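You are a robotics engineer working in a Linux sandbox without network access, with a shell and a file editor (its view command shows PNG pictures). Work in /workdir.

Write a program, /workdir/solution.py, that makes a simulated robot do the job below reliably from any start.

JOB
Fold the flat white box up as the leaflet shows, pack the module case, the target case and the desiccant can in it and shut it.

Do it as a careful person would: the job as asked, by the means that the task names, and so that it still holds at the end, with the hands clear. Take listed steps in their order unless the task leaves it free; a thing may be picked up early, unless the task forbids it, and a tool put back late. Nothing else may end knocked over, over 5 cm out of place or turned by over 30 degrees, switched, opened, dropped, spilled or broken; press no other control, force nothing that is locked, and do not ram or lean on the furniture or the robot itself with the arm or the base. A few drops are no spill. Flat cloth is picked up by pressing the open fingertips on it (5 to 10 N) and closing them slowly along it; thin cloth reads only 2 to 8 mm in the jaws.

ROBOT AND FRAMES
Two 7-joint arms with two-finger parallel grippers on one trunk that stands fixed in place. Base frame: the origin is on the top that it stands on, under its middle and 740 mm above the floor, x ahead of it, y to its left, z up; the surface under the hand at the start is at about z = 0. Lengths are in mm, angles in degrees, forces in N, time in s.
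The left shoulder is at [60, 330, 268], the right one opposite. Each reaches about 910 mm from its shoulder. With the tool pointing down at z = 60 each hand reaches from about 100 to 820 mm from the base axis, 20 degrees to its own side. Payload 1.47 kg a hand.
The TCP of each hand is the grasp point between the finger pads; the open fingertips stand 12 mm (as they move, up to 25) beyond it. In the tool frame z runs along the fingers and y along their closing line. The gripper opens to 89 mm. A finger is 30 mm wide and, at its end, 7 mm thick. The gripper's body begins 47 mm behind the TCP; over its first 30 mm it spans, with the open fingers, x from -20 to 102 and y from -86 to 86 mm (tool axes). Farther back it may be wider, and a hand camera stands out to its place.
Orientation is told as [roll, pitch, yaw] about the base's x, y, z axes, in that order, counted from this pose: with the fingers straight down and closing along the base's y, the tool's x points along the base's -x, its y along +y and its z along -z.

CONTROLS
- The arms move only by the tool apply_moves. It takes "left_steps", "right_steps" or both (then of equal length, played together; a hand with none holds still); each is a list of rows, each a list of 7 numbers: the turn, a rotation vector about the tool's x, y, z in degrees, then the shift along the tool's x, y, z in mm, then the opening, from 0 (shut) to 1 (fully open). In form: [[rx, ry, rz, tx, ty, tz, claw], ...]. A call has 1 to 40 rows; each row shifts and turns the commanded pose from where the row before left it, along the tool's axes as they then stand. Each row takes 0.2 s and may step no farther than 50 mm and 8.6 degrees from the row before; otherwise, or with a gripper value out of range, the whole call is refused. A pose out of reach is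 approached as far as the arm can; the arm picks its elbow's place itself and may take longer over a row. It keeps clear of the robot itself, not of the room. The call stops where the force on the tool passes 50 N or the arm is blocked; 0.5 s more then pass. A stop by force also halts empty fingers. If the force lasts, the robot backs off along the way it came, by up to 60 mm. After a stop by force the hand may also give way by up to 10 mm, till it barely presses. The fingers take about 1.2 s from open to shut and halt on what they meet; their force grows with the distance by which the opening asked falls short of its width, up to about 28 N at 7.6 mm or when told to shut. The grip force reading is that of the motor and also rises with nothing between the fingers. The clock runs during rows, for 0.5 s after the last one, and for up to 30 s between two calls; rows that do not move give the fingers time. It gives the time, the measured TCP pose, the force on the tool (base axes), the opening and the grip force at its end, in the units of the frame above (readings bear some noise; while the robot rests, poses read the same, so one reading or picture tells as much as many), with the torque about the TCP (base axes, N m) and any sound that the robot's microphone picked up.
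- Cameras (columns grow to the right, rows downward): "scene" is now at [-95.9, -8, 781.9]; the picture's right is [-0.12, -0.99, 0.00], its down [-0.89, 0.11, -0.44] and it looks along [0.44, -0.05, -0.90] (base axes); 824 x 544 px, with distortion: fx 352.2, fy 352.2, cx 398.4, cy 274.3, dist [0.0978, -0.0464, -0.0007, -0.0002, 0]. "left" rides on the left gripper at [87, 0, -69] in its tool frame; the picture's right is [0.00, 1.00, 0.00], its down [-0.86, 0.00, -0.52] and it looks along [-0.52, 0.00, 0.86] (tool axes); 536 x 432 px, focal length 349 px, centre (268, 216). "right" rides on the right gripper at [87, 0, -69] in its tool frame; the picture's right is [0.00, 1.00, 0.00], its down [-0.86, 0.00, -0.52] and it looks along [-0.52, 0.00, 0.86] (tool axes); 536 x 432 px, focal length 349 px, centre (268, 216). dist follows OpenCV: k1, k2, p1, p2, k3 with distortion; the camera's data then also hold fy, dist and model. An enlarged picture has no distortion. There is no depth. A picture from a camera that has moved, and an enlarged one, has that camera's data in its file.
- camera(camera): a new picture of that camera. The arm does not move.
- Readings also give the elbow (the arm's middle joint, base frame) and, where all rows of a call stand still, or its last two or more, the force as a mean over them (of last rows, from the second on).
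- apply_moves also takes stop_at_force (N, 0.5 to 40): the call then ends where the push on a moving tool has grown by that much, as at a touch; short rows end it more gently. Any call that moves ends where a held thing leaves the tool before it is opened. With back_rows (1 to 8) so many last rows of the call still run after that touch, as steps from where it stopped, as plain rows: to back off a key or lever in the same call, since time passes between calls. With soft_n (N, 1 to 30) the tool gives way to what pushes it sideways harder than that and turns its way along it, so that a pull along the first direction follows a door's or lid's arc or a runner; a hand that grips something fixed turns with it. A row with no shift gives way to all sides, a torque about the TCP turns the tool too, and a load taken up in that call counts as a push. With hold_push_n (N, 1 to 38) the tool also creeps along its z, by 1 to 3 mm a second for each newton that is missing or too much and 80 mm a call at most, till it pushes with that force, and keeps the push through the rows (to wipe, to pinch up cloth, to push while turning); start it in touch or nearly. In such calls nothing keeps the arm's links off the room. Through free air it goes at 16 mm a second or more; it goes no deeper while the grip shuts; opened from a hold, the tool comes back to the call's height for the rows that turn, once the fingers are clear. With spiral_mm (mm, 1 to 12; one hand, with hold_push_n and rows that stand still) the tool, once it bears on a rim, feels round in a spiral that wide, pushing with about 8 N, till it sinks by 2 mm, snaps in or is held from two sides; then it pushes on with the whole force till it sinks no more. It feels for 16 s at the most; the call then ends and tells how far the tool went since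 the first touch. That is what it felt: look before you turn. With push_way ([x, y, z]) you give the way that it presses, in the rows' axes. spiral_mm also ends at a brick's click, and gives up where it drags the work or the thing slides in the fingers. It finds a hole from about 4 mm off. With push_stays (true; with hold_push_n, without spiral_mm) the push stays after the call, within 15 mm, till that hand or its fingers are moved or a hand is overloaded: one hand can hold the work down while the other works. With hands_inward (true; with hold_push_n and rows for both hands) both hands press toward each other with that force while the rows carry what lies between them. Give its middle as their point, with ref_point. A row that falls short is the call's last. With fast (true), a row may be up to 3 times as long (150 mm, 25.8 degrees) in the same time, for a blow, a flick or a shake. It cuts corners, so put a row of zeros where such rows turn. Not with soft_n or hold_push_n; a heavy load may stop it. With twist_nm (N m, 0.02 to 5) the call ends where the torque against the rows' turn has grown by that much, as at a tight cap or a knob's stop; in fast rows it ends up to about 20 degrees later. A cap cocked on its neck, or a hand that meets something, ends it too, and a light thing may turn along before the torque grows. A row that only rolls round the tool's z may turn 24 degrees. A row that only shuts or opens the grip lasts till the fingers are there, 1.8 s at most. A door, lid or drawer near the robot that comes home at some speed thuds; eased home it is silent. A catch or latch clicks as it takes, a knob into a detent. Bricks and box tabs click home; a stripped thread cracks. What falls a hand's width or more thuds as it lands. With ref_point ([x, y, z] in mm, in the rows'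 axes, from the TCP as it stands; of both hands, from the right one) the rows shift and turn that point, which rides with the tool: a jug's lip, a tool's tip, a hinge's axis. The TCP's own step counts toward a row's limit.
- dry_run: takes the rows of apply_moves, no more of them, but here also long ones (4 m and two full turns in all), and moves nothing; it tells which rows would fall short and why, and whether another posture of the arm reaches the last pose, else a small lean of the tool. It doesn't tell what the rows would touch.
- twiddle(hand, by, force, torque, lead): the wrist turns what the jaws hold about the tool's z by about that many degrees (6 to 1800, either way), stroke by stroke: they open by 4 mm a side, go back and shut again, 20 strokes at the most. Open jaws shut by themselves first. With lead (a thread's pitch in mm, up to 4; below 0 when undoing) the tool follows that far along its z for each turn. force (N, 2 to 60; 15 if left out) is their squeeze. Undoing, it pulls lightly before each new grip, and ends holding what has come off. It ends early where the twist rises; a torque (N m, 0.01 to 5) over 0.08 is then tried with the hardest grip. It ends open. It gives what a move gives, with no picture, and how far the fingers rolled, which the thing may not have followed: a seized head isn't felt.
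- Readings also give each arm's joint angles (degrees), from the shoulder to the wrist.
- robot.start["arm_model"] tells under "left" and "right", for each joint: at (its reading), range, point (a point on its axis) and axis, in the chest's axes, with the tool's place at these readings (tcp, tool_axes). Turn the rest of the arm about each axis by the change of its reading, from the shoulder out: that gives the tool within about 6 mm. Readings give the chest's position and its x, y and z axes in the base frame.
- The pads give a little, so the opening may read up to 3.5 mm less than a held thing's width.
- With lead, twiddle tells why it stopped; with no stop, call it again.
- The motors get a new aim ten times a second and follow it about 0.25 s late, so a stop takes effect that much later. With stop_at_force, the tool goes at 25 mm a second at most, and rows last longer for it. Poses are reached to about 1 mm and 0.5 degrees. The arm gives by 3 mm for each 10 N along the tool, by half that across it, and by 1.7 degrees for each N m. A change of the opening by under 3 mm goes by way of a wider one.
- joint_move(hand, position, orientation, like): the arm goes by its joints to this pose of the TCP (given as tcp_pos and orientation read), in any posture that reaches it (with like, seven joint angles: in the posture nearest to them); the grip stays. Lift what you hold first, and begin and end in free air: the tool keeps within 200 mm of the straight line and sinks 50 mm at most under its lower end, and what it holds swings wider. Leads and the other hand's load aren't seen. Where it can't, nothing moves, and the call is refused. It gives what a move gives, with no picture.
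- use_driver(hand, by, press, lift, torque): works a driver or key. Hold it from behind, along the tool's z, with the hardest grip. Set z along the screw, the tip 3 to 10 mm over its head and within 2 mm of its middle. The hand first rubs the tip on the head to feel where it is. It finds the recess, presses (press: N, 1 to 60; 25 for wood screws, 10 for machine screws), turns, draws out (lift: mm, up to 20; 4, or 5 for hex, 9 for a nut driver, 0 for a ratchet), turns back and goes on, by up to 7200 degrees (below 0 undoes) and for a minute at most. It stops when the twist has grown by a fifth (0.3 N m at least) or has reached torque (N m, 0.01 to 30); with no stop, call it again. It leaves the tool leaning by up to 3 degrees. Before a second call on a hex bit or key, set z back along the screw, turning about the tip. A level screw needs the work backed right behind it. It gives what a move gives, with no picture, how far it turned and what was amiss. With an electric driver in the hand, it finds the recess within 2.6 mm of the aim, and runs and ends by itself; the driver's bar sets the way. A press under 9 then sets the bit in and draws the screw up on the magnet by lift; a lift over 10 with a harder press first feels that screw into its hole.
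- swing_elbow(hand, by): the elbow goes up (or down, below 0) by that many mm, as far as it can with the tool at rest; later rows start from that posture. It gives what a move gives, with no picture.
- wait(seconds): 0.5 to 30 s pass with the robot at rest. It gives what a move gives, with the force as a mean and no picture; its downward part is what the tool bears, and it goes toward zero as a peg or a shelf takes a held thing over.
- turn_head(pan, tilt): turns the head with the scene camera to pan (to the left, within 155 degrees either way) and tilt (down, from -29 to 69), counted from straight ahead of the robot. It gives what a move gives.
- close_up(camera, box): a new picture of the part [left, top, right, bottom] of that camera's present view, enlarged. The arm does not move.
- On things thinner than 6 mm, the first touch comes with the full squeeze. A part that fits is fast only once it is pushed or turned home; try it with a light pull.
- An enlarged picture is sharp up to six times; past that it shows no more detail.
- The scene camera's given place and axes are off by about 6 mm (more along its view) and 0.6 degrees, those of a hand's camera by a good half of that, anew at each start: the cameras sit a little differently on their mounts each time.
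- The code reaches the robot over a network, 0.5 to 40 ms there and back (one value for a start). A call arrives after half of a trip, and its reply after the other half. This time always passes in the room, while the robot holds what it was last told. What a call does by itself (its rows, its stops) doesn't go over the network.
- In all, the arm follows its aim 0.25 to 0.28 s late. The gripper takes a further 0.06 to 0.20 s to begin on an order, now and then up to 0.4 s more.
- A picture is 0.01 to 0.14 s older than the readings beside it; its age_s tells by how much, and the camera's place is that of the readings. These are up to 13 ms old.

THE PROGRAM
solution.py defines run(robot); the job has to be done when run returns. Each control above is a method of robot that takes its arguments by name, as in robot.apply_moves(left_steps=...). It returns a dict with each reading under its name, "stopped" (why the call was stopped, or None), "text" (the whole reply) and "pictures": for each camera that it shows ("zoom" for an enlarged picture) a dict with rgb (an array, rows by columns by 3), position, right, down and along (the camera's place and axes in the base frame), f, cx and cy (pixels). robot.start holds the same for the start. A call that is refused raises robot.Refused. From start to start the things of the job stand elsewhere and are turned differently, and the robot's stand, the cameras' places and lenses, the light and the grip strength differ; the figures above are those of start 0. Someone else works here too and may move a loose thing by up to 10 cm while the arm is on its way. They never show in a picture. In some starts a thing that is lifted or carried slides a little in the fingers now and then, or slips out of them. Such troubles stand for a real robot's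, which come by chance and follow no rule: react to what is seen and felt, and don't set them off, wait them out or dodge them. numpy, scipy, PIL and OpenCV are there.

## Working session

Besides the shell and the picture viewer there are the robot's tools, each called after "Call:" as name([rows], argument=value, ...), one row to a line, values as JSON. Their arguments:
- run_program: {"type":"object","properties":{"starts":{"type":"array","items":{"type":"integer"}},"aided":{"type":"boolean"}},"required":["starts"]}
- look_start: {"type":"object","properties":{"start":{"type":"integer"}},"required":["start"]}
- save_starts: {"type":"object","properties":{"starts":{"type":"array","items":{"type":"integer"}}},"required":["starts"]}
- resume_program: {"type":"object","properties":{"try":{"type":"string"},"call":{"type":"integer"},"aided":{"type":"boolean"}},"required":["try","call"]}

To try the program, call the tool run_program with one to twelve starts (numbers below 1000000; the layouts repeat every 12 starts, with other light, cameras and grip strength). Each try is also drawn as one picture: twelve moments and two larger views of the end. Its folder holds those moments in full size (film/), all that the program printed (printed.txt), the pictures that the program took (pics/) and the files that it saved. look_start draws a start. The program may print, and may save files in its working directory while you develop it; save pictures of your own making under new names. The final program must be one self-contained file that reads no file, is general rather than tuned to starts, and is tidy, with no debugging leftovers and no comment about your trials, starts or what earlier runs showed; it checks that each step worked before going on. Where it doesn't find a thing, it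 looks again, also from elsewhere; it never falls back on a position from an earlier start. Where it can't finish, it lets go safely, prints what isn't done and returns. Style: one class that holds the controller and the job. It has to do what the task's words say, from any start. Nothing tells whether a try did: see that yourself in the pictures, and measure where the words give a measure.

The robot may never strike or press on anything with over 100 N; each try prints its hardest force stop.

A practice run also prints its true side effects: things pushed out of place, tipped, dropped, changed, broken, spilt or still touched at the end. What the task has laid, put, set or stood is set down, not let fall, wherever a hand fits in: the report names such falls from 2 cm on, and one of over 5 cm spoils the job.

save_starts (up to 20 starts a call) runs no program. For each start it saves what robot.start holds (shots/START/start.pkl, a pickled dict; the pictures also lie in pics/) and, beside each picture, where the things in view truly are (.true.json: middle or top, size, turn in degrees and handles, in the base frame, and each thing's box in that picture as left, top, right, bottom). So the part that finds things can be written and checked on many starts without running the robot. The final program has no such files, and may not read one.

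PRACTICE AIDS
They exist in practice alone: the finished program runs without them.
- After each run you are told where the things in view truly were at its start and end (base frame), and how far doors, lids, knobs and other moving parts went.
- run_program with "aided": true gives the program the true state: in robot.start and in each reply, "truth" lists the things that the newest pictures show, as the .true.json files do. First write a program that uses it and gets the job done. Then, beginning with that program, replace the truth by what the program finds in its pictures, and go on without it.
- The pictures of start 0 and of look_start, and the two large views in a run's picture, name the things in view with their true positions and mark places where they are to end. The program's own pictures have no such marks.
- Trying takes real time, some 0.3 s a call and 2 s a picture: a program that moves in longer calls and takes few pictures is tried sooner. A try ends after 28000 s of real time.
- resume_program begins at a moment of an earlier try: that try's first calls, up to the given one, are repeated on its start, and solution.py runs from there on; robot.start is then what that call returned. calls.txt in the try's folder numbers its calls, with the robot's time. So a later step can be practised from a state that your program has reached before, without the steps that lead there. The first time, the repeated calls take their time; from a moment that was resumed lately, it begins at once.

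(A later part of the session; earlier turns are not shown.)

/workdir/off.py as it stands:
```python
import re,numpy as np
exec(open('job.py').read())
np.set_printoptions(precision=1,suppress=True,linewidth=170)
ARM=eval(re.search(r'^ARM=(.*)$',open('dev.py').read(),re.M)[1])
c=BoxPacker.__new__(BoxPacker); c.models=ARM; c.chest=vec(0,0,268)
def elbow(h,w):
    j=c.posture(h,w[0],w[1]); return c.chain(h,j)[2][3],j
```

```bash
cd /workdir && cat p4_rest.py
```

```text
    # ---------------------------------------------------------------- the front wall

    def crease_roll(self):
        """Bends the inner wall up over the front wall's top crease, as a handle to raise the front wall by."""
        hand, spot = "right", self.edge_spot(vec(self.off_middle(), -END - WALL), vec(0, -1), 180)
        self.hold_blank("left", 28)
        if self.flat_front:
            self.lift_panel(hand, spot, ROLL_LIFT)
            self.flat_front = False
        self.travel(hand, spot(54, 2), 0)
        for p in ((47, 2), (44, 7), (39, 13), (31, 17)), ((22, 13), (14, 6.5)), ((6, 7),), ((0, 8.5),), ((-8, 10.5),):
            self.move(hand, *[spot(*q) for q in p], step=3)
            self.note("low", hand)
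        if self.force(hand) @ self.axes[:, 1] > -2:
            raise Failure("the inner wall did not bend")
        self.call("wait", seconds=4)
        self.move(hand, spot(25, 20), spot(30, 60), step=10)

    def off_middle(self):
        """How far from its middle the front wall is worked on, for the right wrist to keep clear of its base."""
        return np.clip(255 - self.box[0], 0, 25)

    def raise_front(self):
        hand, spot = "right", self.edge_spot(vec(0, -END), vec(0, -1), 180)
        self.hold_blank("left", 28)
        self.travel(hand, self.at(0, -121, 56, tool(180), 50), 0)
        self.move(hand, self.at(0, -122, 24, tool(180), 50), step=10)
        self.grip(hand, 5)
        self.pinch(hand, CARD, "the inner wall")
        lifts = [self.at(0, *vec(-END, CARD / 2) + WALL * unit(180 - 5 * lean) + 22 * unit(90 - lean),
                         tool(180, 0, lean)) for lean in (4, 8, 12)]
        self.move(hand, *lifts, step=4, angle=2)
        self.note("raise", hand)
        self.grip(hand, 50)
        self.move(hand, self.at(0, -100, 76, tool(180), 50), spot(WALL + 12, 70), step=10)
        self.push_over(hand, spot, 96, 5)

    def astride(self, far, near):
        """The waypoint that puts the fingertips' outer edges at these two (a, z) over the back ears."""
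        span, (a, z) = vec(*far) - near, (vec(*far) + near) / 2
        return self.at(a, EAR + 5, z, tool(270, -heading(span)), min(OPEN, np.linalg.norm(span) - 2 * PLATE))

    def hold_sides(self):
        """Presses both back ears down, one after the other, which draws the sides upright."""
        hand = "left"
        self.travel(hand, self.astride((55, 56), (-46, 62)))
        self.move(hand, self.astride((55, 40), (-46, 46)), step=5)
        self.move(hand, self.astride((47, 31), (-53.7, 41)), step=2)
        self.note("first", hand)
        self.move(hand, self.astride((47, 31), (-53.7, 39)), self.astride((47, 31), (-46, 30.5)), step=0.8)
        self.note("second", hand)
        self.move(hand, *[self.aim[hand]] * 3, hold_push_n=5, push_stays=True)
        self.note("held", hand)
        if self.where(hand)[2] < 22:
            raise Failure("the fingers missed the back ears")

    def outer_pad(self, b, z, lean, width):
        """The waypoint with the tip of the front-side finger's pad at (b, z), the wrist leaning to the front."""
        return self.at(self.off_middle(), b, z, tool(180, 0, -lean), width, (0, width / 2))

    def roll_in(self):
        """Rolls the inner wall over the front ears and ends with both walls between the fingers."""
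        hand, outer = "right", self.outer_pad
        self.travel(hand, outer(-150, 50, 8, 33))
        if self.holder:
            self.unpin("left")
        self.hold_sides()
        self.move(hand, outer(-128, 47, 20, 33), step=8, angle=4)
        self.move(hand, outer(-117, 45, 25, 33), outer(-97, 30, 25, 33), outer(-85, 31, 25, 33),
                  outer(-84, 29, 12, 31), outer(-83, 26, 0, 28), step=3, angle=2.5)
        self.note("rolling", hand)
        self.move(hand, outer(-83, 20, 0, 23), outer(-83, 15, 0, 19), outer(-83, 7, 0, 22), step=1.5)
        self.pinch(hand, 20, "the rolled wall", 12)

    def lock_front(self):
        """Rolls the inner wall in and draws it on till its tabs drop into their slots."""
        hand = "right"
        self.roll_in()
        self.grip("left", 50)
        self.unpin("left")
        self.pin("left", self.off_middle(), 25, tool(180, 0, 20), 30)
        for _ in range(9):
            self.move(hand, self.shifted(hand, self.axes @ vec(0, -3, 0.7)), step=1)
            if self.state[hand + "_width"] < 11:
                break
        self.note(f"pull {_}", hand)
        self.move(hand, self.pose(hand) + (0.0,), step=4)
        self.grip(hand, 30)
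        self.call("wait", seconds=1.5)
        self.move(hand, self.shifted(hand, 50 * UP))
        self.unpin("left")
        self.park("left")
        if not self.shows_mat(self.locate(), (-50, -END - 9, RIM), (50, -END - 9, RIM)):
            raise Failure("the front wall did not lock")
        self.tray = True

    # ---------------------------------------------------------------- the lid

    def hold_front(self, x, y):
        """Takes the tray by its front wall, slides it square to (x, y) and keeps hold of it."""
        hand = "right"
        self.travel(hand, self.at(0, -EAR, 55, tool(180), 34), 80)
        self.check_in_place()
        if self.feel(hand, self.at(0, -EAR, 30, tool(180), 34), force=5, step=5):
            raise Failure("the fingers did not go over the front wall")
        self.move(hand, self.at(0, -EAR, 8, tool(180), 34), step=10)
        self.pinch(hand, 3 * CARD, "the front wall")
        self.box = vec(x, y, 0)
        self.move(hand, self.at(0, -EAR, 8.5, tool(180)), step=8, angle=3)
        self.note("slid", hand)

    def let_go(self):
        self.grip("right", 30)
        self.move("right", self.shifted("right", 45 * UP))

    def slide_tray(self, x, y):
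        """Sees to it that the tray stands square at (x, y), and gives a view of it there."""
        for _ in range(4):
            if np.linalg.norm(self.box[:2] - (x, y)) > 12 or abs(heading(self.axes[:, 0])) > 4:
                self.hold_front(x, y)
                self.let_go()
            view = self.locate()
            if np.linalg.norm(self.box[:2] - (x, y)) <= 12 and abs(heading(self.axes[:, 0])) <= 4:
                return view
        raise Failure("the tray could not be slid into place")

    def crease_back(self):
        """Tips the tray up over its back crease while the lid lies on the table."""
        hand = "right"

        def tipped(angle):
            place = vec(0, END, CARD / 2) + turn("x", -angle) @ vec(0, -EAR - END, 6)
            return self.at(*place, tool(180, 0, angle + min(3, angle / 3)))

        self.hold_front(*self.work[:2] + LID_SHIFT)
        self.move(hand, *map(tipped, (3, 6, 10, 14, 18, 22, 26, 32, 40, 46, 52, 58)), step=7, angle=3)
        self.note("tipped", hand)
        self.call("wait", seconds=4)
        self.move(hand, *map(tipped, range(54, -1, -6)), step=12, angle=4)
        self.note("back", hand)
        if self.state[hand + "_width"] < 2 * CARD:
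            raise Failure("the tray slipped from the fingers")
        self.let_go()

    def fetch_lid(self, dwell=0):
        """Hooks the rear finger behind the leaning lid and draws it upright."""
        hand = "left"

        def pad(angle, out, rise):
            b, z = LID_TOP * unit(angle) + (END + out, rise)
            return self.at(45, b, z, tool(180), 50, (0, -25))

        if not self.holder:
            self.slide_tray(*self.work[:2] + LID_SHIFT)
            self.pin("right", 0, -35, tool(180, 0, -12), 22)
        self.travel(hand, pad(22, 8, -15), 210)
        self.move(hand, *[pad(angle, 2, -15) for angle in range(25, 90, 8)], step=14)
        if dwell:
            self.move(hand, pad(98, 2, -15), step=10)
            self.call("wait", seconds=dwell)
            self.move(hand, pad(89, 2, -15), step=10)
        self.note("fetched", hand)

    def behind_lid(self, a, z, width=50.0):
        return self.at(a, LID_PLANE + 1.5, z, tool(180), width, (0, -width / 2))

    def bend_wing(self, side):
        hand = "left"

        def held(angle, width=0.0):
            spin = turn("z", -side * angle)
            return self.at(*(vec(side * WING, LID_PLANE, 160) + spin @ vec(23 * side, 0, 0)), spin @ tool(180), width)

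        self.fetch_lid(4 * (side > 0))
        beside = [self.behind_lid(side * a, z) for a, z in ((68, 207), (82, 185), (92, 160), (105.5, 160))]
        self.move(hand, *beside, step=12)
        self.move(hand, held(0, 6), step=4)
        self.pinch(hand, CARD, "the wing")
        self.move(hand, *map(held, np.linspace(14, 100, 7)), angle=6)
        self.note("twist", hand)
        self.call("wait", seconds=4)
        self.move(hand, held(85), held(65), angle=6)
        self.grip(hand, 25)
        self.move(hand, self.shifted(hand, 50 * UP))

    def hem_wing(self, side):
        hand = "left"

        def astride(rear, front, z):
            span = vec(*front) - (rear, 0)
            width = np.linalg.norm(span)
            axes = tool(180 + side * (90 - heading(span)))
            return self.at(side * (WING + rear), LID_PLANE + 1.5, z, axes, width, (-side * HALF_FINGER, -width / 2))

        self.fetch_lid()
        self.move(hand, astride(-22, (20, 38), 207), step=12)
        self.move(hand, astride(-12, (28, 35), 190), astride(-10, (30, 32), 160), step=6)
        round_tip = (-10, (24, 17)), (-10, (12, 22)), (-12, (0, 25)), (-16, (-14, 21)), (-24, (-24, 10))
        for rear, front in round_tip:
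            self.move(hand, astride(rear, front, 160), step=2, angle=4)
        self.pinch(hand, 2 * CARD, "the doubled wing", 2)
        self.call("wait", seconds=4)
        self.move(hand, astride(-16, (-14, 50), 160), step=3)
        self.move(hand, astride(-26, (-26, 50), 207), step=10)

    def bend_flap(self):
        hand = "left"

        def held(wall, lid, lean, width=0.0):
            b, z = vec(END, CARD / 2) + WALL * unit(wall) + LID * unit(wall + lid) + 6 * unit(90 + lean)
            return self.at(30, b, z, tool(180, 0, -lean), width, (0, min(0, (CARD - width) / 2)))

        if not self.holder:
            self.fetch_lid()
        self.move(hand, self.behind_lid(30, 207), self.behind_lid(30, 199), step=12)
        self.move(hand, held(83, 7, 0, 6), step=4)
        self.pinch(hand, CARD, "the flap")
        self.move(hand, held(69, 7, 10), held(55, 7, 21), held(41, 7, 32), held(28, 5, 44), step=10)
        self.note("flap", hand)
        self.call("wait", seconds=4)
        if self.state[hand + "_width"] < 1:
            raise Failure("the flap slipped from the fingers")
        self.move(hand, held(40, 3, 17), step=10)
        self.grip(hand, 40)
        self.move(hand, self.shifted(hand, -45 * self.aim[hand][1][:, 2]))
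        self.park(hand, 200)
        self.unpin("right")
```

```bash
cd /workdir && cat p5_pack.py p6_shut.py p7_run.py dev.py mk2.sh lg.sh
```

```text
    # ---------------------------------------------------------------- the things

    def find(self, name):
        """Looks for the thing where it last was, and then all over the table."""
        base = self.shoulder("right")[:2]
        out = self.things[name][:2] - base + (30, 0)
        above = base + out * np.clip(np.linalg.norm(out), 290, 500) / np.linalg.norm(out)
        for spot in [(*above, 300, 180 + heading(out) / 2)] + SURVEY[1:] + SURVEY[:1]:
            pose = self.spot(self.look_from(*spot), name)
            if pose is not None:
                self.things[name] = pose
                return
            self.give_way()
        raise Failure(f"the {name} was not found")

    def grasp(self, name, yaw, lean, lift=0.0):
        """The waypoint with the open fingers round the thing, or so far above it; lean is toward the camera."""
        axes, width = turn("z", yaw) @ tool(0, -lean), THINGS[name]["size"][1]
        tips = vec(*self.things[name][:2], 5.5 + 13.5 * abs(unit(lean)[1]) + lift)
        return tips - tip_length(width) * axes[:, 2], axes, width + 22

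    def approach(self, name):
        """The yaw and the lean at which the hand has the most room to take the thing."""
        room, choices = self.room(but=name), []
        for spin, lean in product(range(0, 360, 15 if name == "desiccant can" else 180), (0, 10, -10, -20, -30)):
            yaw = self.things[name][2] + spin
            place, axes, width = waypoint = self.grasp(name, yaw, lean)
            fingers = placed(rectangle(2 * HALF_FINGER, width + 2 * BAR), (*self.things[name][:2], yaw))
            housing = place + np.array([(-55, 0, -100), (0, -70, -50), (0, 70, -50)]) @ axes.T
            gap = min(self.margin("right", waypoint)[0], room[cells(fingers)].min() + 20,
                      min(self.leaflet[cells(housing[:, :2])]) + 15, 25)
            choices.append((gap - (0.1 * lean if lean >= 0 else 5 - 0.2 * lean), spin, lean))
        self.note(f"approach {name} {self.things[name]} {np.array(max(choices))}")
        return max(choices)[1:]

    def pick(self, name):
        """Takes the thing, after a last look from close above it, and gives the hand's yaw and lean."""
        hand = "right"
        for _ in range(4):
            spin, lean = self.approach(name)
            yaw = self.things[name][2] + spin
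            self.travel(hand, self.grasp(name, yaw, lean, 60), 120)
            pose = self.spot(self.snapshot(hand), name)
            if pose is not None and np.linalg.norm(pose[:2] - self.things[name][:2]) < 20:
                if name != "desiccant can":
                    yaw += (pose[2] - yaw + 90) % 180 - 90
                self.things[name] = pose
                self.move(hand, self.grasp(name, yaw, lean, 32), step=12)
                if not self.feel(hand, self.grasp(name, yaw, lean), force=4, step=4):
                    self.pinch(hand, THINGS[name]["size"][1] - 1, "the " + name, 4)
                    self.load = name, pose, yaw, lean
                    return yaw, lean
            self.find(name)
        raise Failure(f"the {name} could not be taken")

    def set_down(self, name, yaw, lean, floor=0.0):
        """Lowers the thing till it stands at its place, and lets go."""
        hand = "right"
        self.move(hand, self.grasp(name, yaw, lean, floor + 12)[:2] + (0.0,), step=8, laden=True)
        self.feel(hand, self.grasp(name, yaw, lean, floor - 5)[:2] + (0.0,))
        self.note("set", hand)
        self.load = None
        self.grip(hand, THINGS[name]["size"][1] + 9)
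        self.move(hand, self.shifted(hand, 55 * UP))

    def free_place(self, points, wish, room, allowed=True):
        """The place nearest to the wish at which a thing with this outline has room."""
        places = TABLE[::2, ::2][np.broadcast_to(allowed, TABLE.shape[:2])[::2, ::2]]
        places = places[np.linalg.norm(places - wish, axis=1) < 400]
        lack = np.maximum(0, -room[cells(places[:, None] + points)].min(1))
        return places[np.argmin(np.linalg.norm(places - wish, axis=1) + 20 * lack)]

    def set_aside(self, name):
        """Moves the thing to a free place that is out of the way and easy to reach."""
        yaw, lean = self.pick(name)
        pose, (length, width, _) = self.things[name], THINGS[name]["size"]
        base = self.shoulder("right")[:2]
        handy = (np.linalg.norm(TABLE - base, axis=2) > 275) & (TABLE[..., 0] > 200) & (self.leaflet > 90)
        corners = placed(rectangle(length, width), (0, 0, pose[2]))
        points = np.linspace(corners, np.roll(corners, 1, axis=0), 5).reshape(-1, 2)
        room = np.minimum(self.room(but=name) - 22, self.work_room() - 20)
        place = self.free_place(points, base + 300 * unit(heading(pose[:2] - base)), room, handy)
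        swing = heading(place - base) - heading(pose[:2] - base)
        self.things[name], yaw = vec(*place, pose[2] + swing), yaw + swing
        self.note(f"aside {place}")
        goal = self.grasp(name, yaw, lean, 33)[:2] + (0.0,)
        self.travel("right", goal, goal[0][2], laden=True)
        self.set_down(name, yaw, lean)

    def work_room(self):
        """For each cell of the table, how far it is from the room that the folding takes."""
        return distance_to(covered(placed(rectangle(290, 510) + (0, 65), self.work)))

    def clear_space(self):
        """Chooses the work place and takes the things to be packed out of it."""
        points = np.vstack([along_edges(*both(FRONT_EDGE + SIDE_EDGE + LID_EDGE))[0][::4],
                            [(150, 0), (132, -110), (132, 110), (-15, -182), (15, -182)]])
        self.work = vec(*self.free_place(points, WORK, distance_to(self.taken) - 5), 0)
        self.note(f"work {self.work}")
        for name in THINGS:
            if self.work_room()[self.footprint(name)].min() < 5:
                self.set_aside(name)

    def packed(self, view, name):
        """Whether the view shows the thing lying on the tray's floor, clear of the ways of the wings and the flap."""
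        pose = self.spot(view, name, CARD)
        if pose is None:
            return False
        self.things[name] = pose
        corners = (placed(rectangle(*THINGS[name]["size"][:2]), pose) - self.box[:2]) @ self.axes[:2, :2]
        self.note(f"{name} at {corners.mean(0)} {pose[2]:.0f}")
        return np.all(np.abs(corners - (0, 6)) < (78, 71))

    def put_in(self, name):
        hand, base = "right", self.shoulder("right")[:2]
        if self.approach(name)[1] < 0:
            self.set_aside(name)
        yaw, lean = self.pick(name)
        for place, turned, lift in ((base + 290 * unit(heading(self.things[name][:2] - base)), yaw, 33),
                                    (placed((36, -150), self.box), self.box[2] + 90, 48),
                                    (placed(THINGS[name]["home"], self.box), self.box[2] + 90, 48)):
            self.things[name] = vec(*place, turned)
            goal = self.grasp(name, turned, lean, lift)[:2] + (0.0,)
            self.travel(hand, goal, goal[0][2] - lift + 33, laden=True)
        self.check_in_place()
        self.set_down(name, turned, lean, CARD)

    def pack(self):
        for _ in range(len(THINGS) + 3):
            view = self.slide_tray(*PACKING)
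            missing = [name for name in THINGS if not self.packed(view, name)]
            if not missing:
                return
            self.put_in(missing[0])
        raise Failure(f"the {missing[0]} does not lie in the tray")

    # ---------------------------------------------------------------- shutting

    def shut(self):
        back, front = "left", "right"

        def behind(angle):
            b, z = (WALL + LID) * unit(angle) + (END + BAR + 2, -20)
            return self.at(45, b, z, tool(180))

        def on_lid(gap, along, lean=0.0, width=0.0, a=0.0):
            b, z = vec(END, WALL + CARD / 2) + along * unit(180 - gap) + CARD / 2 * unit(90 - gap)
            return self.at(a, b, z, tool(180, 0, lean), width, (0, width / 2 + PLATE * (gap > lean)))

        def astride(lean, b=84.5):
            return self.at(0, b, 31, tool(180, 0, lean), OPEN, (0, -OPEN / 2))

        def guide(b, z=49.5, lean=10.0):
            return self.at(15, b, z, tool(90, 0, -lean), 0, (-HALF_FINGER, 0))

        self.hold_front(*PACKING)
        self.travel(back, behind(28), 190)
        self.move(back, *map(behind, range(32, 90, 8)), step=12)
        self.note("upright", back)
        self.move(back, on_lid(80, 130, 5, a=45), on_lid(70, 130, 12, a=45), on_lid(62, 130, 16, a=45), step=8)
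        self.note("broken", back)
        self.grip(front, 20)
        self.move(front, self.at(0, -EAR, 48, tool(180), 20), self.at(0, -120, 55, tool(180, 0, -10)), step=10)
        self.travel(front, guide(-95, 20, 20), 70)
        self.move(front, guide(-83.5, 20, 20), step=4)
        self.note("stop", front)
        for gap in (52, 45, 38):
            self.move(back, on_lid(gap, 130, 16, a=gap - 20), step=8)
            self.note("over", back)
        self.move(back, on_lid(28, 90, 18, 50), on_lid(20, 66, 22, OPEN), astride(19, 95), step=8)
        self.move(back, astride(18.5), step=3)
        self.note("backed", back)
        self.move(front, guide(-100, 30, 20), guide(-105), step=8)
        for b in (-75, -64):
            self.move(front, guide(b), step=3)
            self.note("guide", front, back)
        for lean in (15, 13, 11):
            self.move(back, astride(lean), angle=1)
            self.note("tuck", front, back)
        for b in (-68, -72, -85):
            self.move(front, guide(b), step=3)
            self.note("off", front, back)
        self.move(front, guide(-85, 76), guide(-40, 76), step=12)
        self.move(front, guide(-40, 56), step=4)
        self.note("second", front, back)
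        self.move(back, self.shifted(back, 40 * UP + 15 * self.axes[:, 1]), step=8)
        self.move(front, guide(-40, 47), step=1.5)
        self.note("down", front)
        self.call("wait", seconds=6)
        self.move(front, guide(-40, 70), step=6)
        self.park(back)
        view = self.look_from(*self.above_box(55, -60), 300)
        self.note(f"shut {self.shows_mat(view, (-50, -END - 9, RIM), (50, -END - 9, RIM))}")
        self.park(front)

    # ---------------------------------------------------------------- the job

    def withdraw(self):
        """Puts back what is being carried, lets go of everything and brings both hands clear."""
        self.holder = None
        self.settle(*HANDS)
        if self.load and self.state["right_width"] > 15:
            name, pose, yaw, lean = self.load
            self.things[name] = pose
            with suppress(Failure):
                self.travel("right", self.grasp(name, yaw, lean, 33)[:2] + (0.0,), 78)
                self.set_down(name, yaw, lean)
        self.load = None
        for hand in HANDS:
            with suppress(Failure):
                if 1 < self.state[hand + "_width"] < 70:
                    self.grip(hand, self.state[hand + "_width"] + 16)
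                self.move(hand, self.shifted(hand, 45 * UP), step=12)
        for hand in 2 * sorted(HANDS, key=lambda h: -self.aim[h][0][0]):
            with suppress(Failure):
                self.park(hand, self.aim[hand][0][2])

    def attempt(self, step, *args):
        """Does a step; if it goes wrong, lets go, finds the box again and begins the step anew."""
        for tried in range(TRIES):
            try:
                if tried and self.work is not None:
                    self.locate()
                return step(*args)
            except (Failure, self.robot.Refused) as trouble:
                self.note(f"TROUBLE {str(trouble)[:90]}", *HANDS)
                self.withdraw()
                if tried == TRIES - 1:
                    raise Failure(str(trouble)) from trouble

    def run(self):
        stages = {
            "finding the box and the things to pack": [(self.survey,), (self.clear_space,)],
            "folding the sides up": [(self.fold_sides,)],
            "folding the ears in": [(self.fold_ears, 1), (self.fold_ears, -1)],
            "raising the front wall": [(self.crease_roll,), (self.raise_front,)],
            "locking the front wall": [(self.lock_front,)],
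            "raising the lid": [(self.crease_back,)],
            "folding the wings and the flap": [(self.bend_wing, 1), (self.hem_wing, 1), (self.bend_wing, -1),
                                               (self.hem_wing, -1), (self.bend_flap,)],
            "packing": [(self.pack,)],
            "shutting the box": [(self.shut,)],
        }
        for done, steps in enumerate(stages.values()):
            try:
                for step in steps:
                    self.attempt(*step)
            except Failure as trouble:
                print(f"Stopped because {trouble}. Not done: {', '.join(list(stages)[done:])}.")
                return
        print("The box is folded, packed and shut.")

import builtins,pickle,zlib,base64,traceback
np.set_printoptions(precision=1,suppress=True,linewidth=170)
_log=open('log.txt','w')
def log(*a,**k): builtins.print(*a,**k,file=_log,flush=True)
AB={'left side':'LS','right side':'RS','left front ear':'LF','right front ear':'RF','left back ear':'LB','right back ear':'RB','front wall':'FW','wall top':'WT','inner wall':'IW','back wall':'BW','lid':'LID','left lid wing':'LW','right lid wing':'RW','lid flap':'FL'}
ARM={'left': {'at': [32.08, -10.85, 6.61, 109.83, 1.21, 80.94, -141.62], 'range': [[-175.0, 175.0], [-116.0, 118.0], [-175.0, 175.0], [-3.0, 181.0], [-175.0, 175.0], [-95.0, 178.0], [-175.0, 175.0]], 'point': [[60.0, 330.0, 0.0], [60.0, 330.0, 0.0], [13.3, 359.3, 287.8], [53.4, 327.0, 297.6], [327.1, 108.1, 320.3], [327.1, 108.1, 320.3], [386.7, 60.9, 223.3]], 'axis': [[0.0, 0.0, -1.0], [0.5312, 0.8473, 0.0], [0.1595, -0.1, -0.9821], [0.6234, 0.7816, 0.0217], [-0.7742, 0.6131, 0.1572], [0.6209, 0.7839, 0.0008], [-0.0007, -0.0005, 1.0]], 'slides': [False, False, False, False, False, False, False], 'tcp': [386.9, 61.0, 73.5],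 'tool_axes': [[-1.0, 0.0, -0.0007], [0.0, 1.0, 0.0005], [0.0007, 0.0005, -1.0]]}, 'right': {'at': [-64.3, -13.72, 41.06, 111.21, 9.11, 79.35, 154.26], 'range': [[-175.0, 175.0], [-116.0, 118.0], [-175.0, 175.0], [-3.0, 181.0], [-175.0, 175.0], [-95.0, 178.0], [-175.0, 175.0]], 'point': [[60.0, -330.0, 0.0], [60.0, -330.0, 0.0], [29.9, -267.4, 284.7], [77.6, -287.1, 294.1], [398.8, -428.5, 306.0], [398.8, -428.5, 306.0], [467.3, -461.5, 209.0]], 'axis': [[0.0, 0.0, 1.0], [0.9011, 0.4337, 0.0], [-0.1028, 0.2137, 0.9715], [0.4027, 0.902, -0.1557], [0.8851, -0.4271, -0.1848], [0.4346, 0.9006, -0.0001], [-0.0001, -0.0001, -1.0]], 'slides': [False, False, False, False, False, False, False], 'tcp': [467.3, -461.5, 59.2], 'tool_axes': [[-1.0, 0.0003, 0.0001], [0.0003, 1.0, -0.0001], [-0.0001, -0.0001, -1.0]]}}
DEV={'left':0,'right':0}
class Dev(BoxPacker):
    show=list(AB.values())
    def __init__(s,robot,n=0):
        s.n=n; s.truth=robot.start.get('truth') or []
        robot.start.setdefault('arm_model',ARM); robot.start.setdefault('chest position',[0,0,268])
        super().__init__(robot)
        for h in HANDS:
            if s.state[h+'_finger_force']>10: s.aim[h]=s.aim[h][:2]+(0.0,)
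    def call(s,name,**k):
        old=s.state
        try: r=super().call(name,**k)
        except s.robot.Refused as e: log('REFUSED',name,e); raise
        pass; s.n+=1; s.truth=r.get('truth') or s.truth
        x=[l for l in r['text'].split('\n') if l.strip() and not l.startswith(('left_','right_','time_s','chest','head pan','left joints allow','right joints allow','stops so far'))]
        if 'left_elbow' in r and name!='camera':
            if r['left_elbow'][1]>418: log(f'  <{s.n}> ELBOW',r['left_elbow'])
            for h in HANDS:
                d=np.linalg.norm(s.body(h,s.pose(h)+(0,))[0]-r[h+'_elbow'])
                if abs(d-DEV[h])>70 or name=='swing_elbow' and h==k['hand']: DEV[h]=d; log(f'  <{s.n}> swing {h} {d:.0f}',s.pose(h)[0],r[h+'_joint angles'],*((f"by {k['by']:.0f} from J3 {old[h+'_joint angles'][2]} {r['time_s']-old['time_s']:.1f}s",s.pose(h)[0]-s.aim[h][0]) if name=='swing_elbow' else ()))
        if x and name not in('camera','close_up') and 'as was asked' not in x[0]: log(f'  <{s.n}>',' | '.join(x).replace('(the readings are from after the stop); the commanded pose is now the measured one','')[:200])
        return r
    def move_both(s,paths,*a,**k):
        r=super().move_both(paths,*a,**k)
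        if r and 'short' in r: log(f'  <{s.n}> SHORT',[(h,s.pose(h)[0]-paths[h][-1][0],s.state[h+'_joint angles']) for h in paths])
        return r
    def parts(s):
        T={t['name'][15:]:t for t in s.truth if t['name'].startswith('flat')}
        if 'back wall' not in T and 'lid' in T and s.box is not None:
            p=s.axes.T@(vec(*T['lid']['pivot'])-vec(*s.box[:2],0)); T['back wall']={'now':heading((p[1]-END,p[2]-1.6))}
        return T
    def note(s,tag,*hands):
        T=s.parts()
        log(f"[{s.n} {s.state['time_s']:.0f}s] {tag}",*[f"{h[0]} at{s.where(h)} F{s.axes.T@s.force(h)} w{s.state[h+'_width']}" for h in hands if s.box is not None],*(['|',' '.join(f"{a}={T[k]['now']:.0f}" for k,a in AB.items() if k in T and abs(T[k]['now'])>1.5 and a in s.show),*[a+'?' for k,a in AB.items() if k not in T and a in s.show],*(([int(x) for x in T['']['centre']],T['']['yaw'],T['']['tilt']) if '' in T else ())] if T else []))
    def snap(s,tag='',b=30,size=230):
        if not hasattr(s,'scene'): s.scene=s.robot.start['pictures'].get('scene') or s.call('camera',camera='scene')['pictures']['scene']
        c=s.scene; d=vec(*s.box[:2],0)+s.axes@vec(0,b,30)-c['position']; z=d@c['along']
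        x,y=c['cx']+c['f']*(d@c['right'])/z,c['cy']+c['f']*(d@c['down'])/z; r=c['f']*size/z
        s.call('close_up',camera='scene',box=[int(max(0,x-r)),int(max(0,y-r*.66)),int(min(824,x+r)),int(min(544,y+r*.66))]); s.note('snap '+tag)
    def attempt(s,step,*a,**k):
        s.save(); s.note(f"STEP {getattr(step,'__name__','')} {a}"); return super().attempt(step,*a,**k)
    def save(s):
        d={k:v for k,v in s.__dict__.items() if k not in('robot','state','truth','scene','leaflet')}
        if s.leaflet is not None: d['leaflet']=s.leaflet<0
        open(f'state_{s.n}.z','wb').write(zlib.compress(pickle.dumps(d)))
    def load(s,text):
        s.__dict__.update(pickle.loads(zlib.decompress(base64.b64decode(text)))); s.leaflet=distance_to(s.leaflet); return s
def run(robot):
    c=Dev(robot)
    if 'STATE' in globals(): c.load(STATE)
    try: stage(c)
    except Failure as e: log('FAIL',e)
    except Exception: log(traceback.format_exc())
    c.save(); log('END',c.n)
#!/bin/bash
# ./mk2.sh [runs/NNN_startK/state_N.z]  -> dev solution.py (with the saved controller state for a resume at call N)
cd /workdir; cat p[0-7]_*.py > job.py; cat job.py dev.py st.py > solution.py; [ -n "$1" ] && echo "STATE='$(base64 -w0 $1)'" >> solution.py; python3 -m py_compile solution.py; date +%T
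#!/bin/bash
# lg.sh run start [from-pattern] [width]
grep -vE "swing|can: row [0-9]*$" runs/$1_start$2/log.txt | sed -n "/${3:-.}/,\$p" | sed 's/  */ /g; s/the force on the tool passed its limit/LIMIT/; s/\[ /[/g; s/ [A-Z]*?//g; s/ [LR][SFB]=[-0-9]*//g; s/out of reach, approached as far as the arm can/OOR/' | cut -c1-${4:-150}
```

```bash
cd /workdir && ./lg.sh 054 25 "lock_front" 200; echo; ./lg.sh 054 26 "crease_back" 200; cat vw.py ed.py mont.py; ls runs/054_start25/pics | tail -20
```

```text
[367 562s] STEP lock_front () | FW=49 WT=60 [250, 13, 1] -2.0 0
[376 573s] first l at[-3.7 83.6 37.3] F[-1.1 0.2 2. ] w88.7 | FW=49 WT=60 [250, 13, 2] -2.0 0
[377 575s] second l at[1. 83.3 31.7] F[0.4 0.7 3.4] w80.4 | FW=49 WT=60 [250, 13, 2] -2.0 0
[378 576s] held l at[0.7 82.9 31.2] F[-0.1 0.9 4.2] w81.0 | FW=49 WT=60 [250, 13, 2] -2.0 0
 <380> stopped in row 28 (right hand): the held thing left the tool; the commanded pose is now the measured one
[381 585s] rolling r at[6.3 -68. 27.4] F[-0.7 0.8 3.4] w29.5 | FW=87 WT=99 IW=24 [250, 13, 2] -2.0 0
[383 590s] pinched the rolled wall r at[4.5 -71.1 7.4] F[0.8 -0.2 4.2] w22.9 | FW=88 WT=94 IW=63 [250, 12, 2] -2.0 0
 <384> stopped in row 1 (left hand): the held thing left the tool; the commanded pose is now the measured one
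[399 609s] pin l at[5.7 25.4 3. ] F[-2. 3.2 31.1] w0.1 | FW=90 WT=72 IW=108 [250, 15, 1] -2.0 0
[402 610s] pull 0 r at[4.5 -74.4 7.7] F[-0.5 0.3 1.1] w9.0 | FW=90 WT=73 IW=108 [250, 15, 1] -2.0 0
 <404> heard: click, click
[414 625s] located [250.6 13.7 -2.1] 1.00 | WT=81 IW=98 [250, 15, 2] -2.0 0
[414 625s] STEP crease_back () | WT=81 IW=98 [250, 15, 2] -2.0 0
[422 634s] pinched the front wall r at[1.9 -77.8 8.7] F[0.7 -0.2 0.2] w9.5 | FW=90 WT=82 IW=99 [250, 14, 2] -2.0 0
[423 636s] slid r at[0.1 -78.2 8.4] F[-0.1 -0.1 0.8] w9.5 | FW=90 WT=82 IW=99 [254, -69, 2] 0.0 0
[424 643s] tipped r at[1. 5.8 141. ] F[1.1 2.1 3.9] w9.9 | FW=91 WT=82 IW=99 BW=55 LID=5 [255, -26, 71] 0.0 57
[426 652s] back r at[1. -76.4 7.9] F[0.1 -0.6 4.3] w9.3 | FW=90 WT=82 IW=98 BW=22 [254, -67, 2] 0.0 0
[428 654s] STEP bend_wing (1,) | FW=89 WT=82 IW=96 BW=22 [254, -67, 2] 0.0 0
[432 658s] located [252.1 -95. -0.5] 0.08 | FW=89 WT=82 IW=96 BW=21 LID=4 [254, -67, 2] 0.0 0
[442 669s] located [253.8 -68.7 0.3] 0.37 | FW=89 WT=82 IW=96 BW=22 [254, -67, 2] 0.0 0
[448 675s] located [250.3 -535.4 -0.8] 0.00 | FW=89 WT=82 IW=96 BW=22 [254, -67, 2] 0.0 0
[453 681s] TROUBLE the box was not found l at[125. 430.8 313.7] F[0.5 -0.9 -0.2] w0.0 r at[123.8 -321.5 327.5] F[0. 0.4 -0.2] w89.0 | FW=89 WT=82 IW=96 BW=21 LID=4 [254, -67, 2] 0.0 0
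[465 699s] located [253. -68.7 0.4] 0.37 | FW=89 WT=82 IW=96 BW=21 LID=4 [254, -67, 2] 0.0 0
[479 715s] located [254.1 271.6 0.6] 0.00 | FW=89 WT=82 IW=96 BW=22 [254, -67, 2] 0.0 0
[486 722s] located [253.6 -68.7 0.4] 0.37 | FW=89 WT=82 IW=96 BW=22 [254, -67, 2] 0.0 0
[490 727s] TROUBLE the box was not found l at[124.4 430.8 316. ] F[-0.2 0.4 -0.1] w0.4 r at[123.7 -321.5 327.9] F[-0.3 0.4 0.3] w89.0 | FW=89 WT=82 IW=96 BW=21 LID=4 [254, -67, 2] 0.0 0
[502 746s] located [247.9 -282.5 -3.3] 0.00 | FW=89 WT=82 IW=96 BW=21 LID=4 [254, -67, 2] 0.0 0
[515 761s] located [269.4 68. 41.5] 0.02 | FW=89 WT=82 IW=96 BW=22 [254, -67, 2] 0.0 0
[521 767s] located [254.1 -209.8 0.2] 0.04 | FW=89 WT=82 IW=96 BW=22 [254, -67, 2] 0.0 0
[525 773s] TROUBLE the box was not found l at[124.8 430.8 314.4] F[-0.1 -0.8 0.2] w0.2 r at[121.6 -321.4 328.6] F[0.2 0.3 -0.5] w89.0 | FW=89 WT=82 IW=96 BW=21 LID=4 [254, -67, 2] 0.0 0
END 532

[440 691s] STEP crease_back () | WT=81 [244, 17, 2] 0.0 0
[448 699s] pinched the front wall r at[0.1 -77.5 7.3] F[0.1 -0.4 -0.3] w9.1 | FW=90 WT=82 IW=98 [244, 19, 2] 0.0 0
[449 702s] slid r at[-0.2 -77.7 7.5] F[-0.5 -0.4 0.4] w9.1 | FW=90 WT=82 IW=98 [257, -68, 2] 0.0 0
[450 708s] tipped r at[0.2 4.9 141.4] F[0.7 0.7 3.1] w9.4 | FW=91 WT=83 IW=98 BW=58 [257, -28, 71] 0.0 58
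[452 717s] back r at[0.4 -76.6 7.2] F[0.9 0.2 -0.3] w9.1 | FW=90 WT=84 IW=97 [258, -67, 2] 0.0 0
[454 719s] STEP bend_wing (1,) | FW=89 WT=84 IW=95 [258, -67, 2] 0.0 0
[458 723s] located [264.6 332.6 -0.9] 0.00 | FW=89 WT=84 IW=95 BW=22 [258, -67, 2] 0.0 0
[468 737s] located [257.4 -67.5 -0.4] 0.53 | FW=89 WT=84 IW=95 BW=24 [258, -67, 2] 0.0 0
[478 747s] pin r at[0.5 -35.1 2.9] F[-2.7 -2.3 25.5] w0.1 | FW=89 WT=84 IW=95 BW=24 [258, -67, 1] 0.0 0
[487 770s] fetched l at[44.5 62.7 207. ] F[1. 0.3 0.8] w50.4 | FW=89 WT=84 IW=95 BW=84 LID=7 [258, -67, 1] 0.0 0
[490 776s] pinched the wing l at[105.3 87.6 160.4] F[-0.3 0.2 0.5] w3.0 | FW=89 WT=84 IW=95 BW=84 LID=6 [258, -67, 2] 0.0 0
[491 781s] twist l at[78.6 64.9 160.1] F[0.3 -0.5 0.5] w3.2 | FW=89 WT=84 IW=95 BW=83 LID=7 RW=100 [258, -67, 1] 0.0 0
[495 791s] STEP hem_wing (1,) | FW=89 WT=84 IW=95 BW=39 [258, -67, 2] 0.0 0
[499 806s] fetched l at[45. 63. 206.5] F[0.3 0.4 -0.1] w50.2 | FW=89 WT=84 IW=95 BW=84 LID=6 RW=56 [258, -67, 1] 0.0 0
 <505> stopped in row 6 (left hand): the held thing left the tool; the commanded pose is now the measured one
[508 831s] pinched the doubled wing l at[73.2 84.1 159.7] F[2.6 2.1 0.6] w6.1 | FW=89 WT=84 IW=95 BW=88 LID=4 RW=172 [253, -65, 1] 2.0 0
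[511 841s] STEP bend_wing (-1,) | FW=89 WT=84 IW=95 BW=85 RW=102 [254, -66, 2] 2.0 0
[515 859s] fetched l at[45.6 61.9 208.1] F[0.5 0.6 0.2] w50.3 | FW=89 WT=84 IW=95 BW=85 RW=102 [254, -66, 1] 2.0 0
[518 870s] pinched the wing l at[-105. 86.5 161. ] F[0.7 -1.4 0.2] w2.9 | FW=89 WT=84 IW=95 BW=81 LID=6 LW=-2 [255, -66, 1] 1.0 0
[519 875s] twist l at[-81.7 64.3 160.9] F[-7.5 3.6 3.2] w2.9 | FW=89 WT=84 IW=95 BW=86 LID=2 LW=99 FL=-3 [257, -65, 1] 1.0 0
 <520> stopped (right hand): LIMIT at 52 N 
[523 883s] STEP hem_wing (-1,) | FW=89 WT=84 IW=95 BW=39 [256, -64, 2] 2.0 0
[527 894s] fetched l at[45.8 60.8 207. ] F[0.7 -0.1 0.1] w50.4 | FW=89 WT=84 IW=95 BW=81 LID=6 RW=102 [256, -65, 2] 2.0 0
[535 910s] pinched the doubled wing l at[-73.9 82.1 161.3] F[-1.7 0.2 0.1] w0.0 | FW=89 WT=84 IW=95 BW=71 LID=7 LW=86 [275, -55, 2] -9.0 0
[535 910s] TROUBLE the doubled wing is not between the fingers l at[-73.9 82.1 161.3] F[-1.7 0.2 0.1] w0.0 r at[1.6 -35. 3.8] F[0.9 1.4 2.7] w0.1 | FW=89 WT=84 IW=95 BW=71 LID=7 LW=86 [275, -55, 2] -9
[547 927s] located [275.2 -56.4 -10. ] 0.71 | FW=89 WT=84 IW=95 BW=31 LW=56 RW=102 [275, -56, 2] -10.0 0
[555 935s] pinched the front wall r at[-0.2 -78.3 8.5] F[0.9 -0.4 0.1] w9.1 | FW=89 WT=85 IW=95 [275, -56, 2] -10.0 0
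[556 936s] slid r at[-0. -77.9 8.5] F[0.1 -0.7 0.5] w9.1 | FW=89 WT=85 IW=95 [256, -68, 2] 0.0 0
[562 942s] located [282.6 1058.9 -1.3] 0.00 | FW=89 WT=85 IW=94 BW=38 LW=56 RW=102 [256, -69, 2] 0.0 0
[572 954s] located [254.5 -148.7 1.2] 0.03 | FW=89 WT=85 IW=94 BW=38 RW=102 [256, -69, 2] 0.0 0
[578 960s] located [266.3 -53. 6.5] 0.25 | FW=89 WT=85 IW=94 BW=38 RW=102 [256, -69, 2] 0.0 0
[583 966s] TROUBLE the box was not found l at[94.3 441.7 315.1] F[0.5 -0.2 0.7] w0.1 r at[146. -308.6 327.6] F[0.1 -0.2 -0.5] w88.6 | FW=89 WT=85 IW=94 BW=35 LW=56 RW=102 [256, -69, 2] 0.0 0
[594 984s] located [256.1 -233. -0.1] 0.00 | FW=89 WT=85 IW=94 BW=35 LW=56 RW=102 [256, -69, 2] 0.0 0
[608 1000s] located [259.4 258.8 -0.5] 0.00 | FW=89 WT=85 IW=94 BW=38 RW=102 [256, -69, 2] 0.0 0
[615 1007s] located [256.5 -254.4 -0. ] 0.00 | FW=89 WT=85 IW=94 BW=38 RW=102 [256, -69, 2] 0.0 0
[619 1012s] TROUBLE the box was not found l at[94.4 441.1 316.2] F[0.9 0.7 -0.1] w0.0 r at[145.6 -307.4 327.6] F[0.1 0.1 -0.6] w88.6 | FW=89 WT=85 IW=94 BW=35 LW=56 RW=102 [256, -69, 2] 0.0 0
END 626
from off import *
from see0 import truth,dif
import glob,json,pickle,zlib
class R: start={'arm_model':ARM,'chest position':[0,0,268],**{h+k:v for h in HANDS for k,v in (('_tcp_pos',[0,0,0]),('_orientation',[0,0,0]),('_width',89))}}
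def new(state=None):
    c=BoxPacker(R); c.note=lambda t,*h: print('   ',t)
    if state: c.__dict__.update(pickle.loads(zlib.decompress(open(state,'rb').read()))); c.leaflet=distance_to(c.leaflet)
    return c
def getview(c,f):
    p=json.load(open(f[:-4]+'.json')); p['rgb']=cv2.imread(f)[:,:,::-1]; h=f[:-4].split('_')[-1]
    c.call=lambda *a,**k:{'pictures':{h:p}}; return c.snapshot(h)
def pics(d):
    fs=[f for f in sorted(glob.glob(d+'/pics/*.png')) if '/000_' not in f]
    return dict(zip([int(l.split()[0]) for l in open(d+'/calls.txt') if 'camera' in l or 'close_up' in l],fs))
def sub(f,a,b,n=1):
    s=open(f).read(); assert a in s,(f,a[:60]); open(f,'w').write(s.replace(a,b) if n==0 else s.replace(a,b,n))
def meth(f,name,new):
    import re
    s=open(f).read(); m=re.search(r'(    @\w+\n)?    def '+name+r'\(.*?(?=\n    def |\n    @|\n    # -|\Z)',s,re.S); assert m,name
    open(f,'w').write(s[:m.start()]+new.lstrip('\n')+s[m.end():] if new else s[:m.start()]+s[m.end()+1:])
import sys,cv2,numpy as np,glob,os
# usage: mont.py out cols scale files...
os.path.exists(sys.argv[1]) and os.remove(sys.argv[1])
out=sys.argv[1];cols=int(sys.argv[2]);sc=float(sys.argv[3]);fs=sys.argv[4:]
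ims=[]
for f in fs:
    im=cv2.imread(f); im=cv2.resize(im,None,fx=sc,fy=sc,interpolation=cv2.INTER_AREA)
    cv2.putText(im,os.path.basename(f)[:-4],(3,14),0,0.5,(0,255,255),1); ims.append(im)
H=max(i.shape[0] for i in ims);W=max(i.shape[1] for i in ims)
rows=(len(ims)+cols-1)//cols
g=np.zeros((rows*H,cols*W,3),np.uint8)
for k,im in enumerate(ims): g[k//cols*H:k//cols*H+im.shape[0],k%cols*W:k%cols*W+im.shape[1]]=im
cv2.imwrite(out,g)
530_right.json
530_right.png
533_right.json
533_right.png
537_right.json
537_right.png
541_right.json
541_right.png
554_right.json
554_right.png
562_right.json
562_right.png
567_right.json
567_right.png
570_right.json
570_right.png
573_right.json
573_right.png
578_right.json
578_right.png
```

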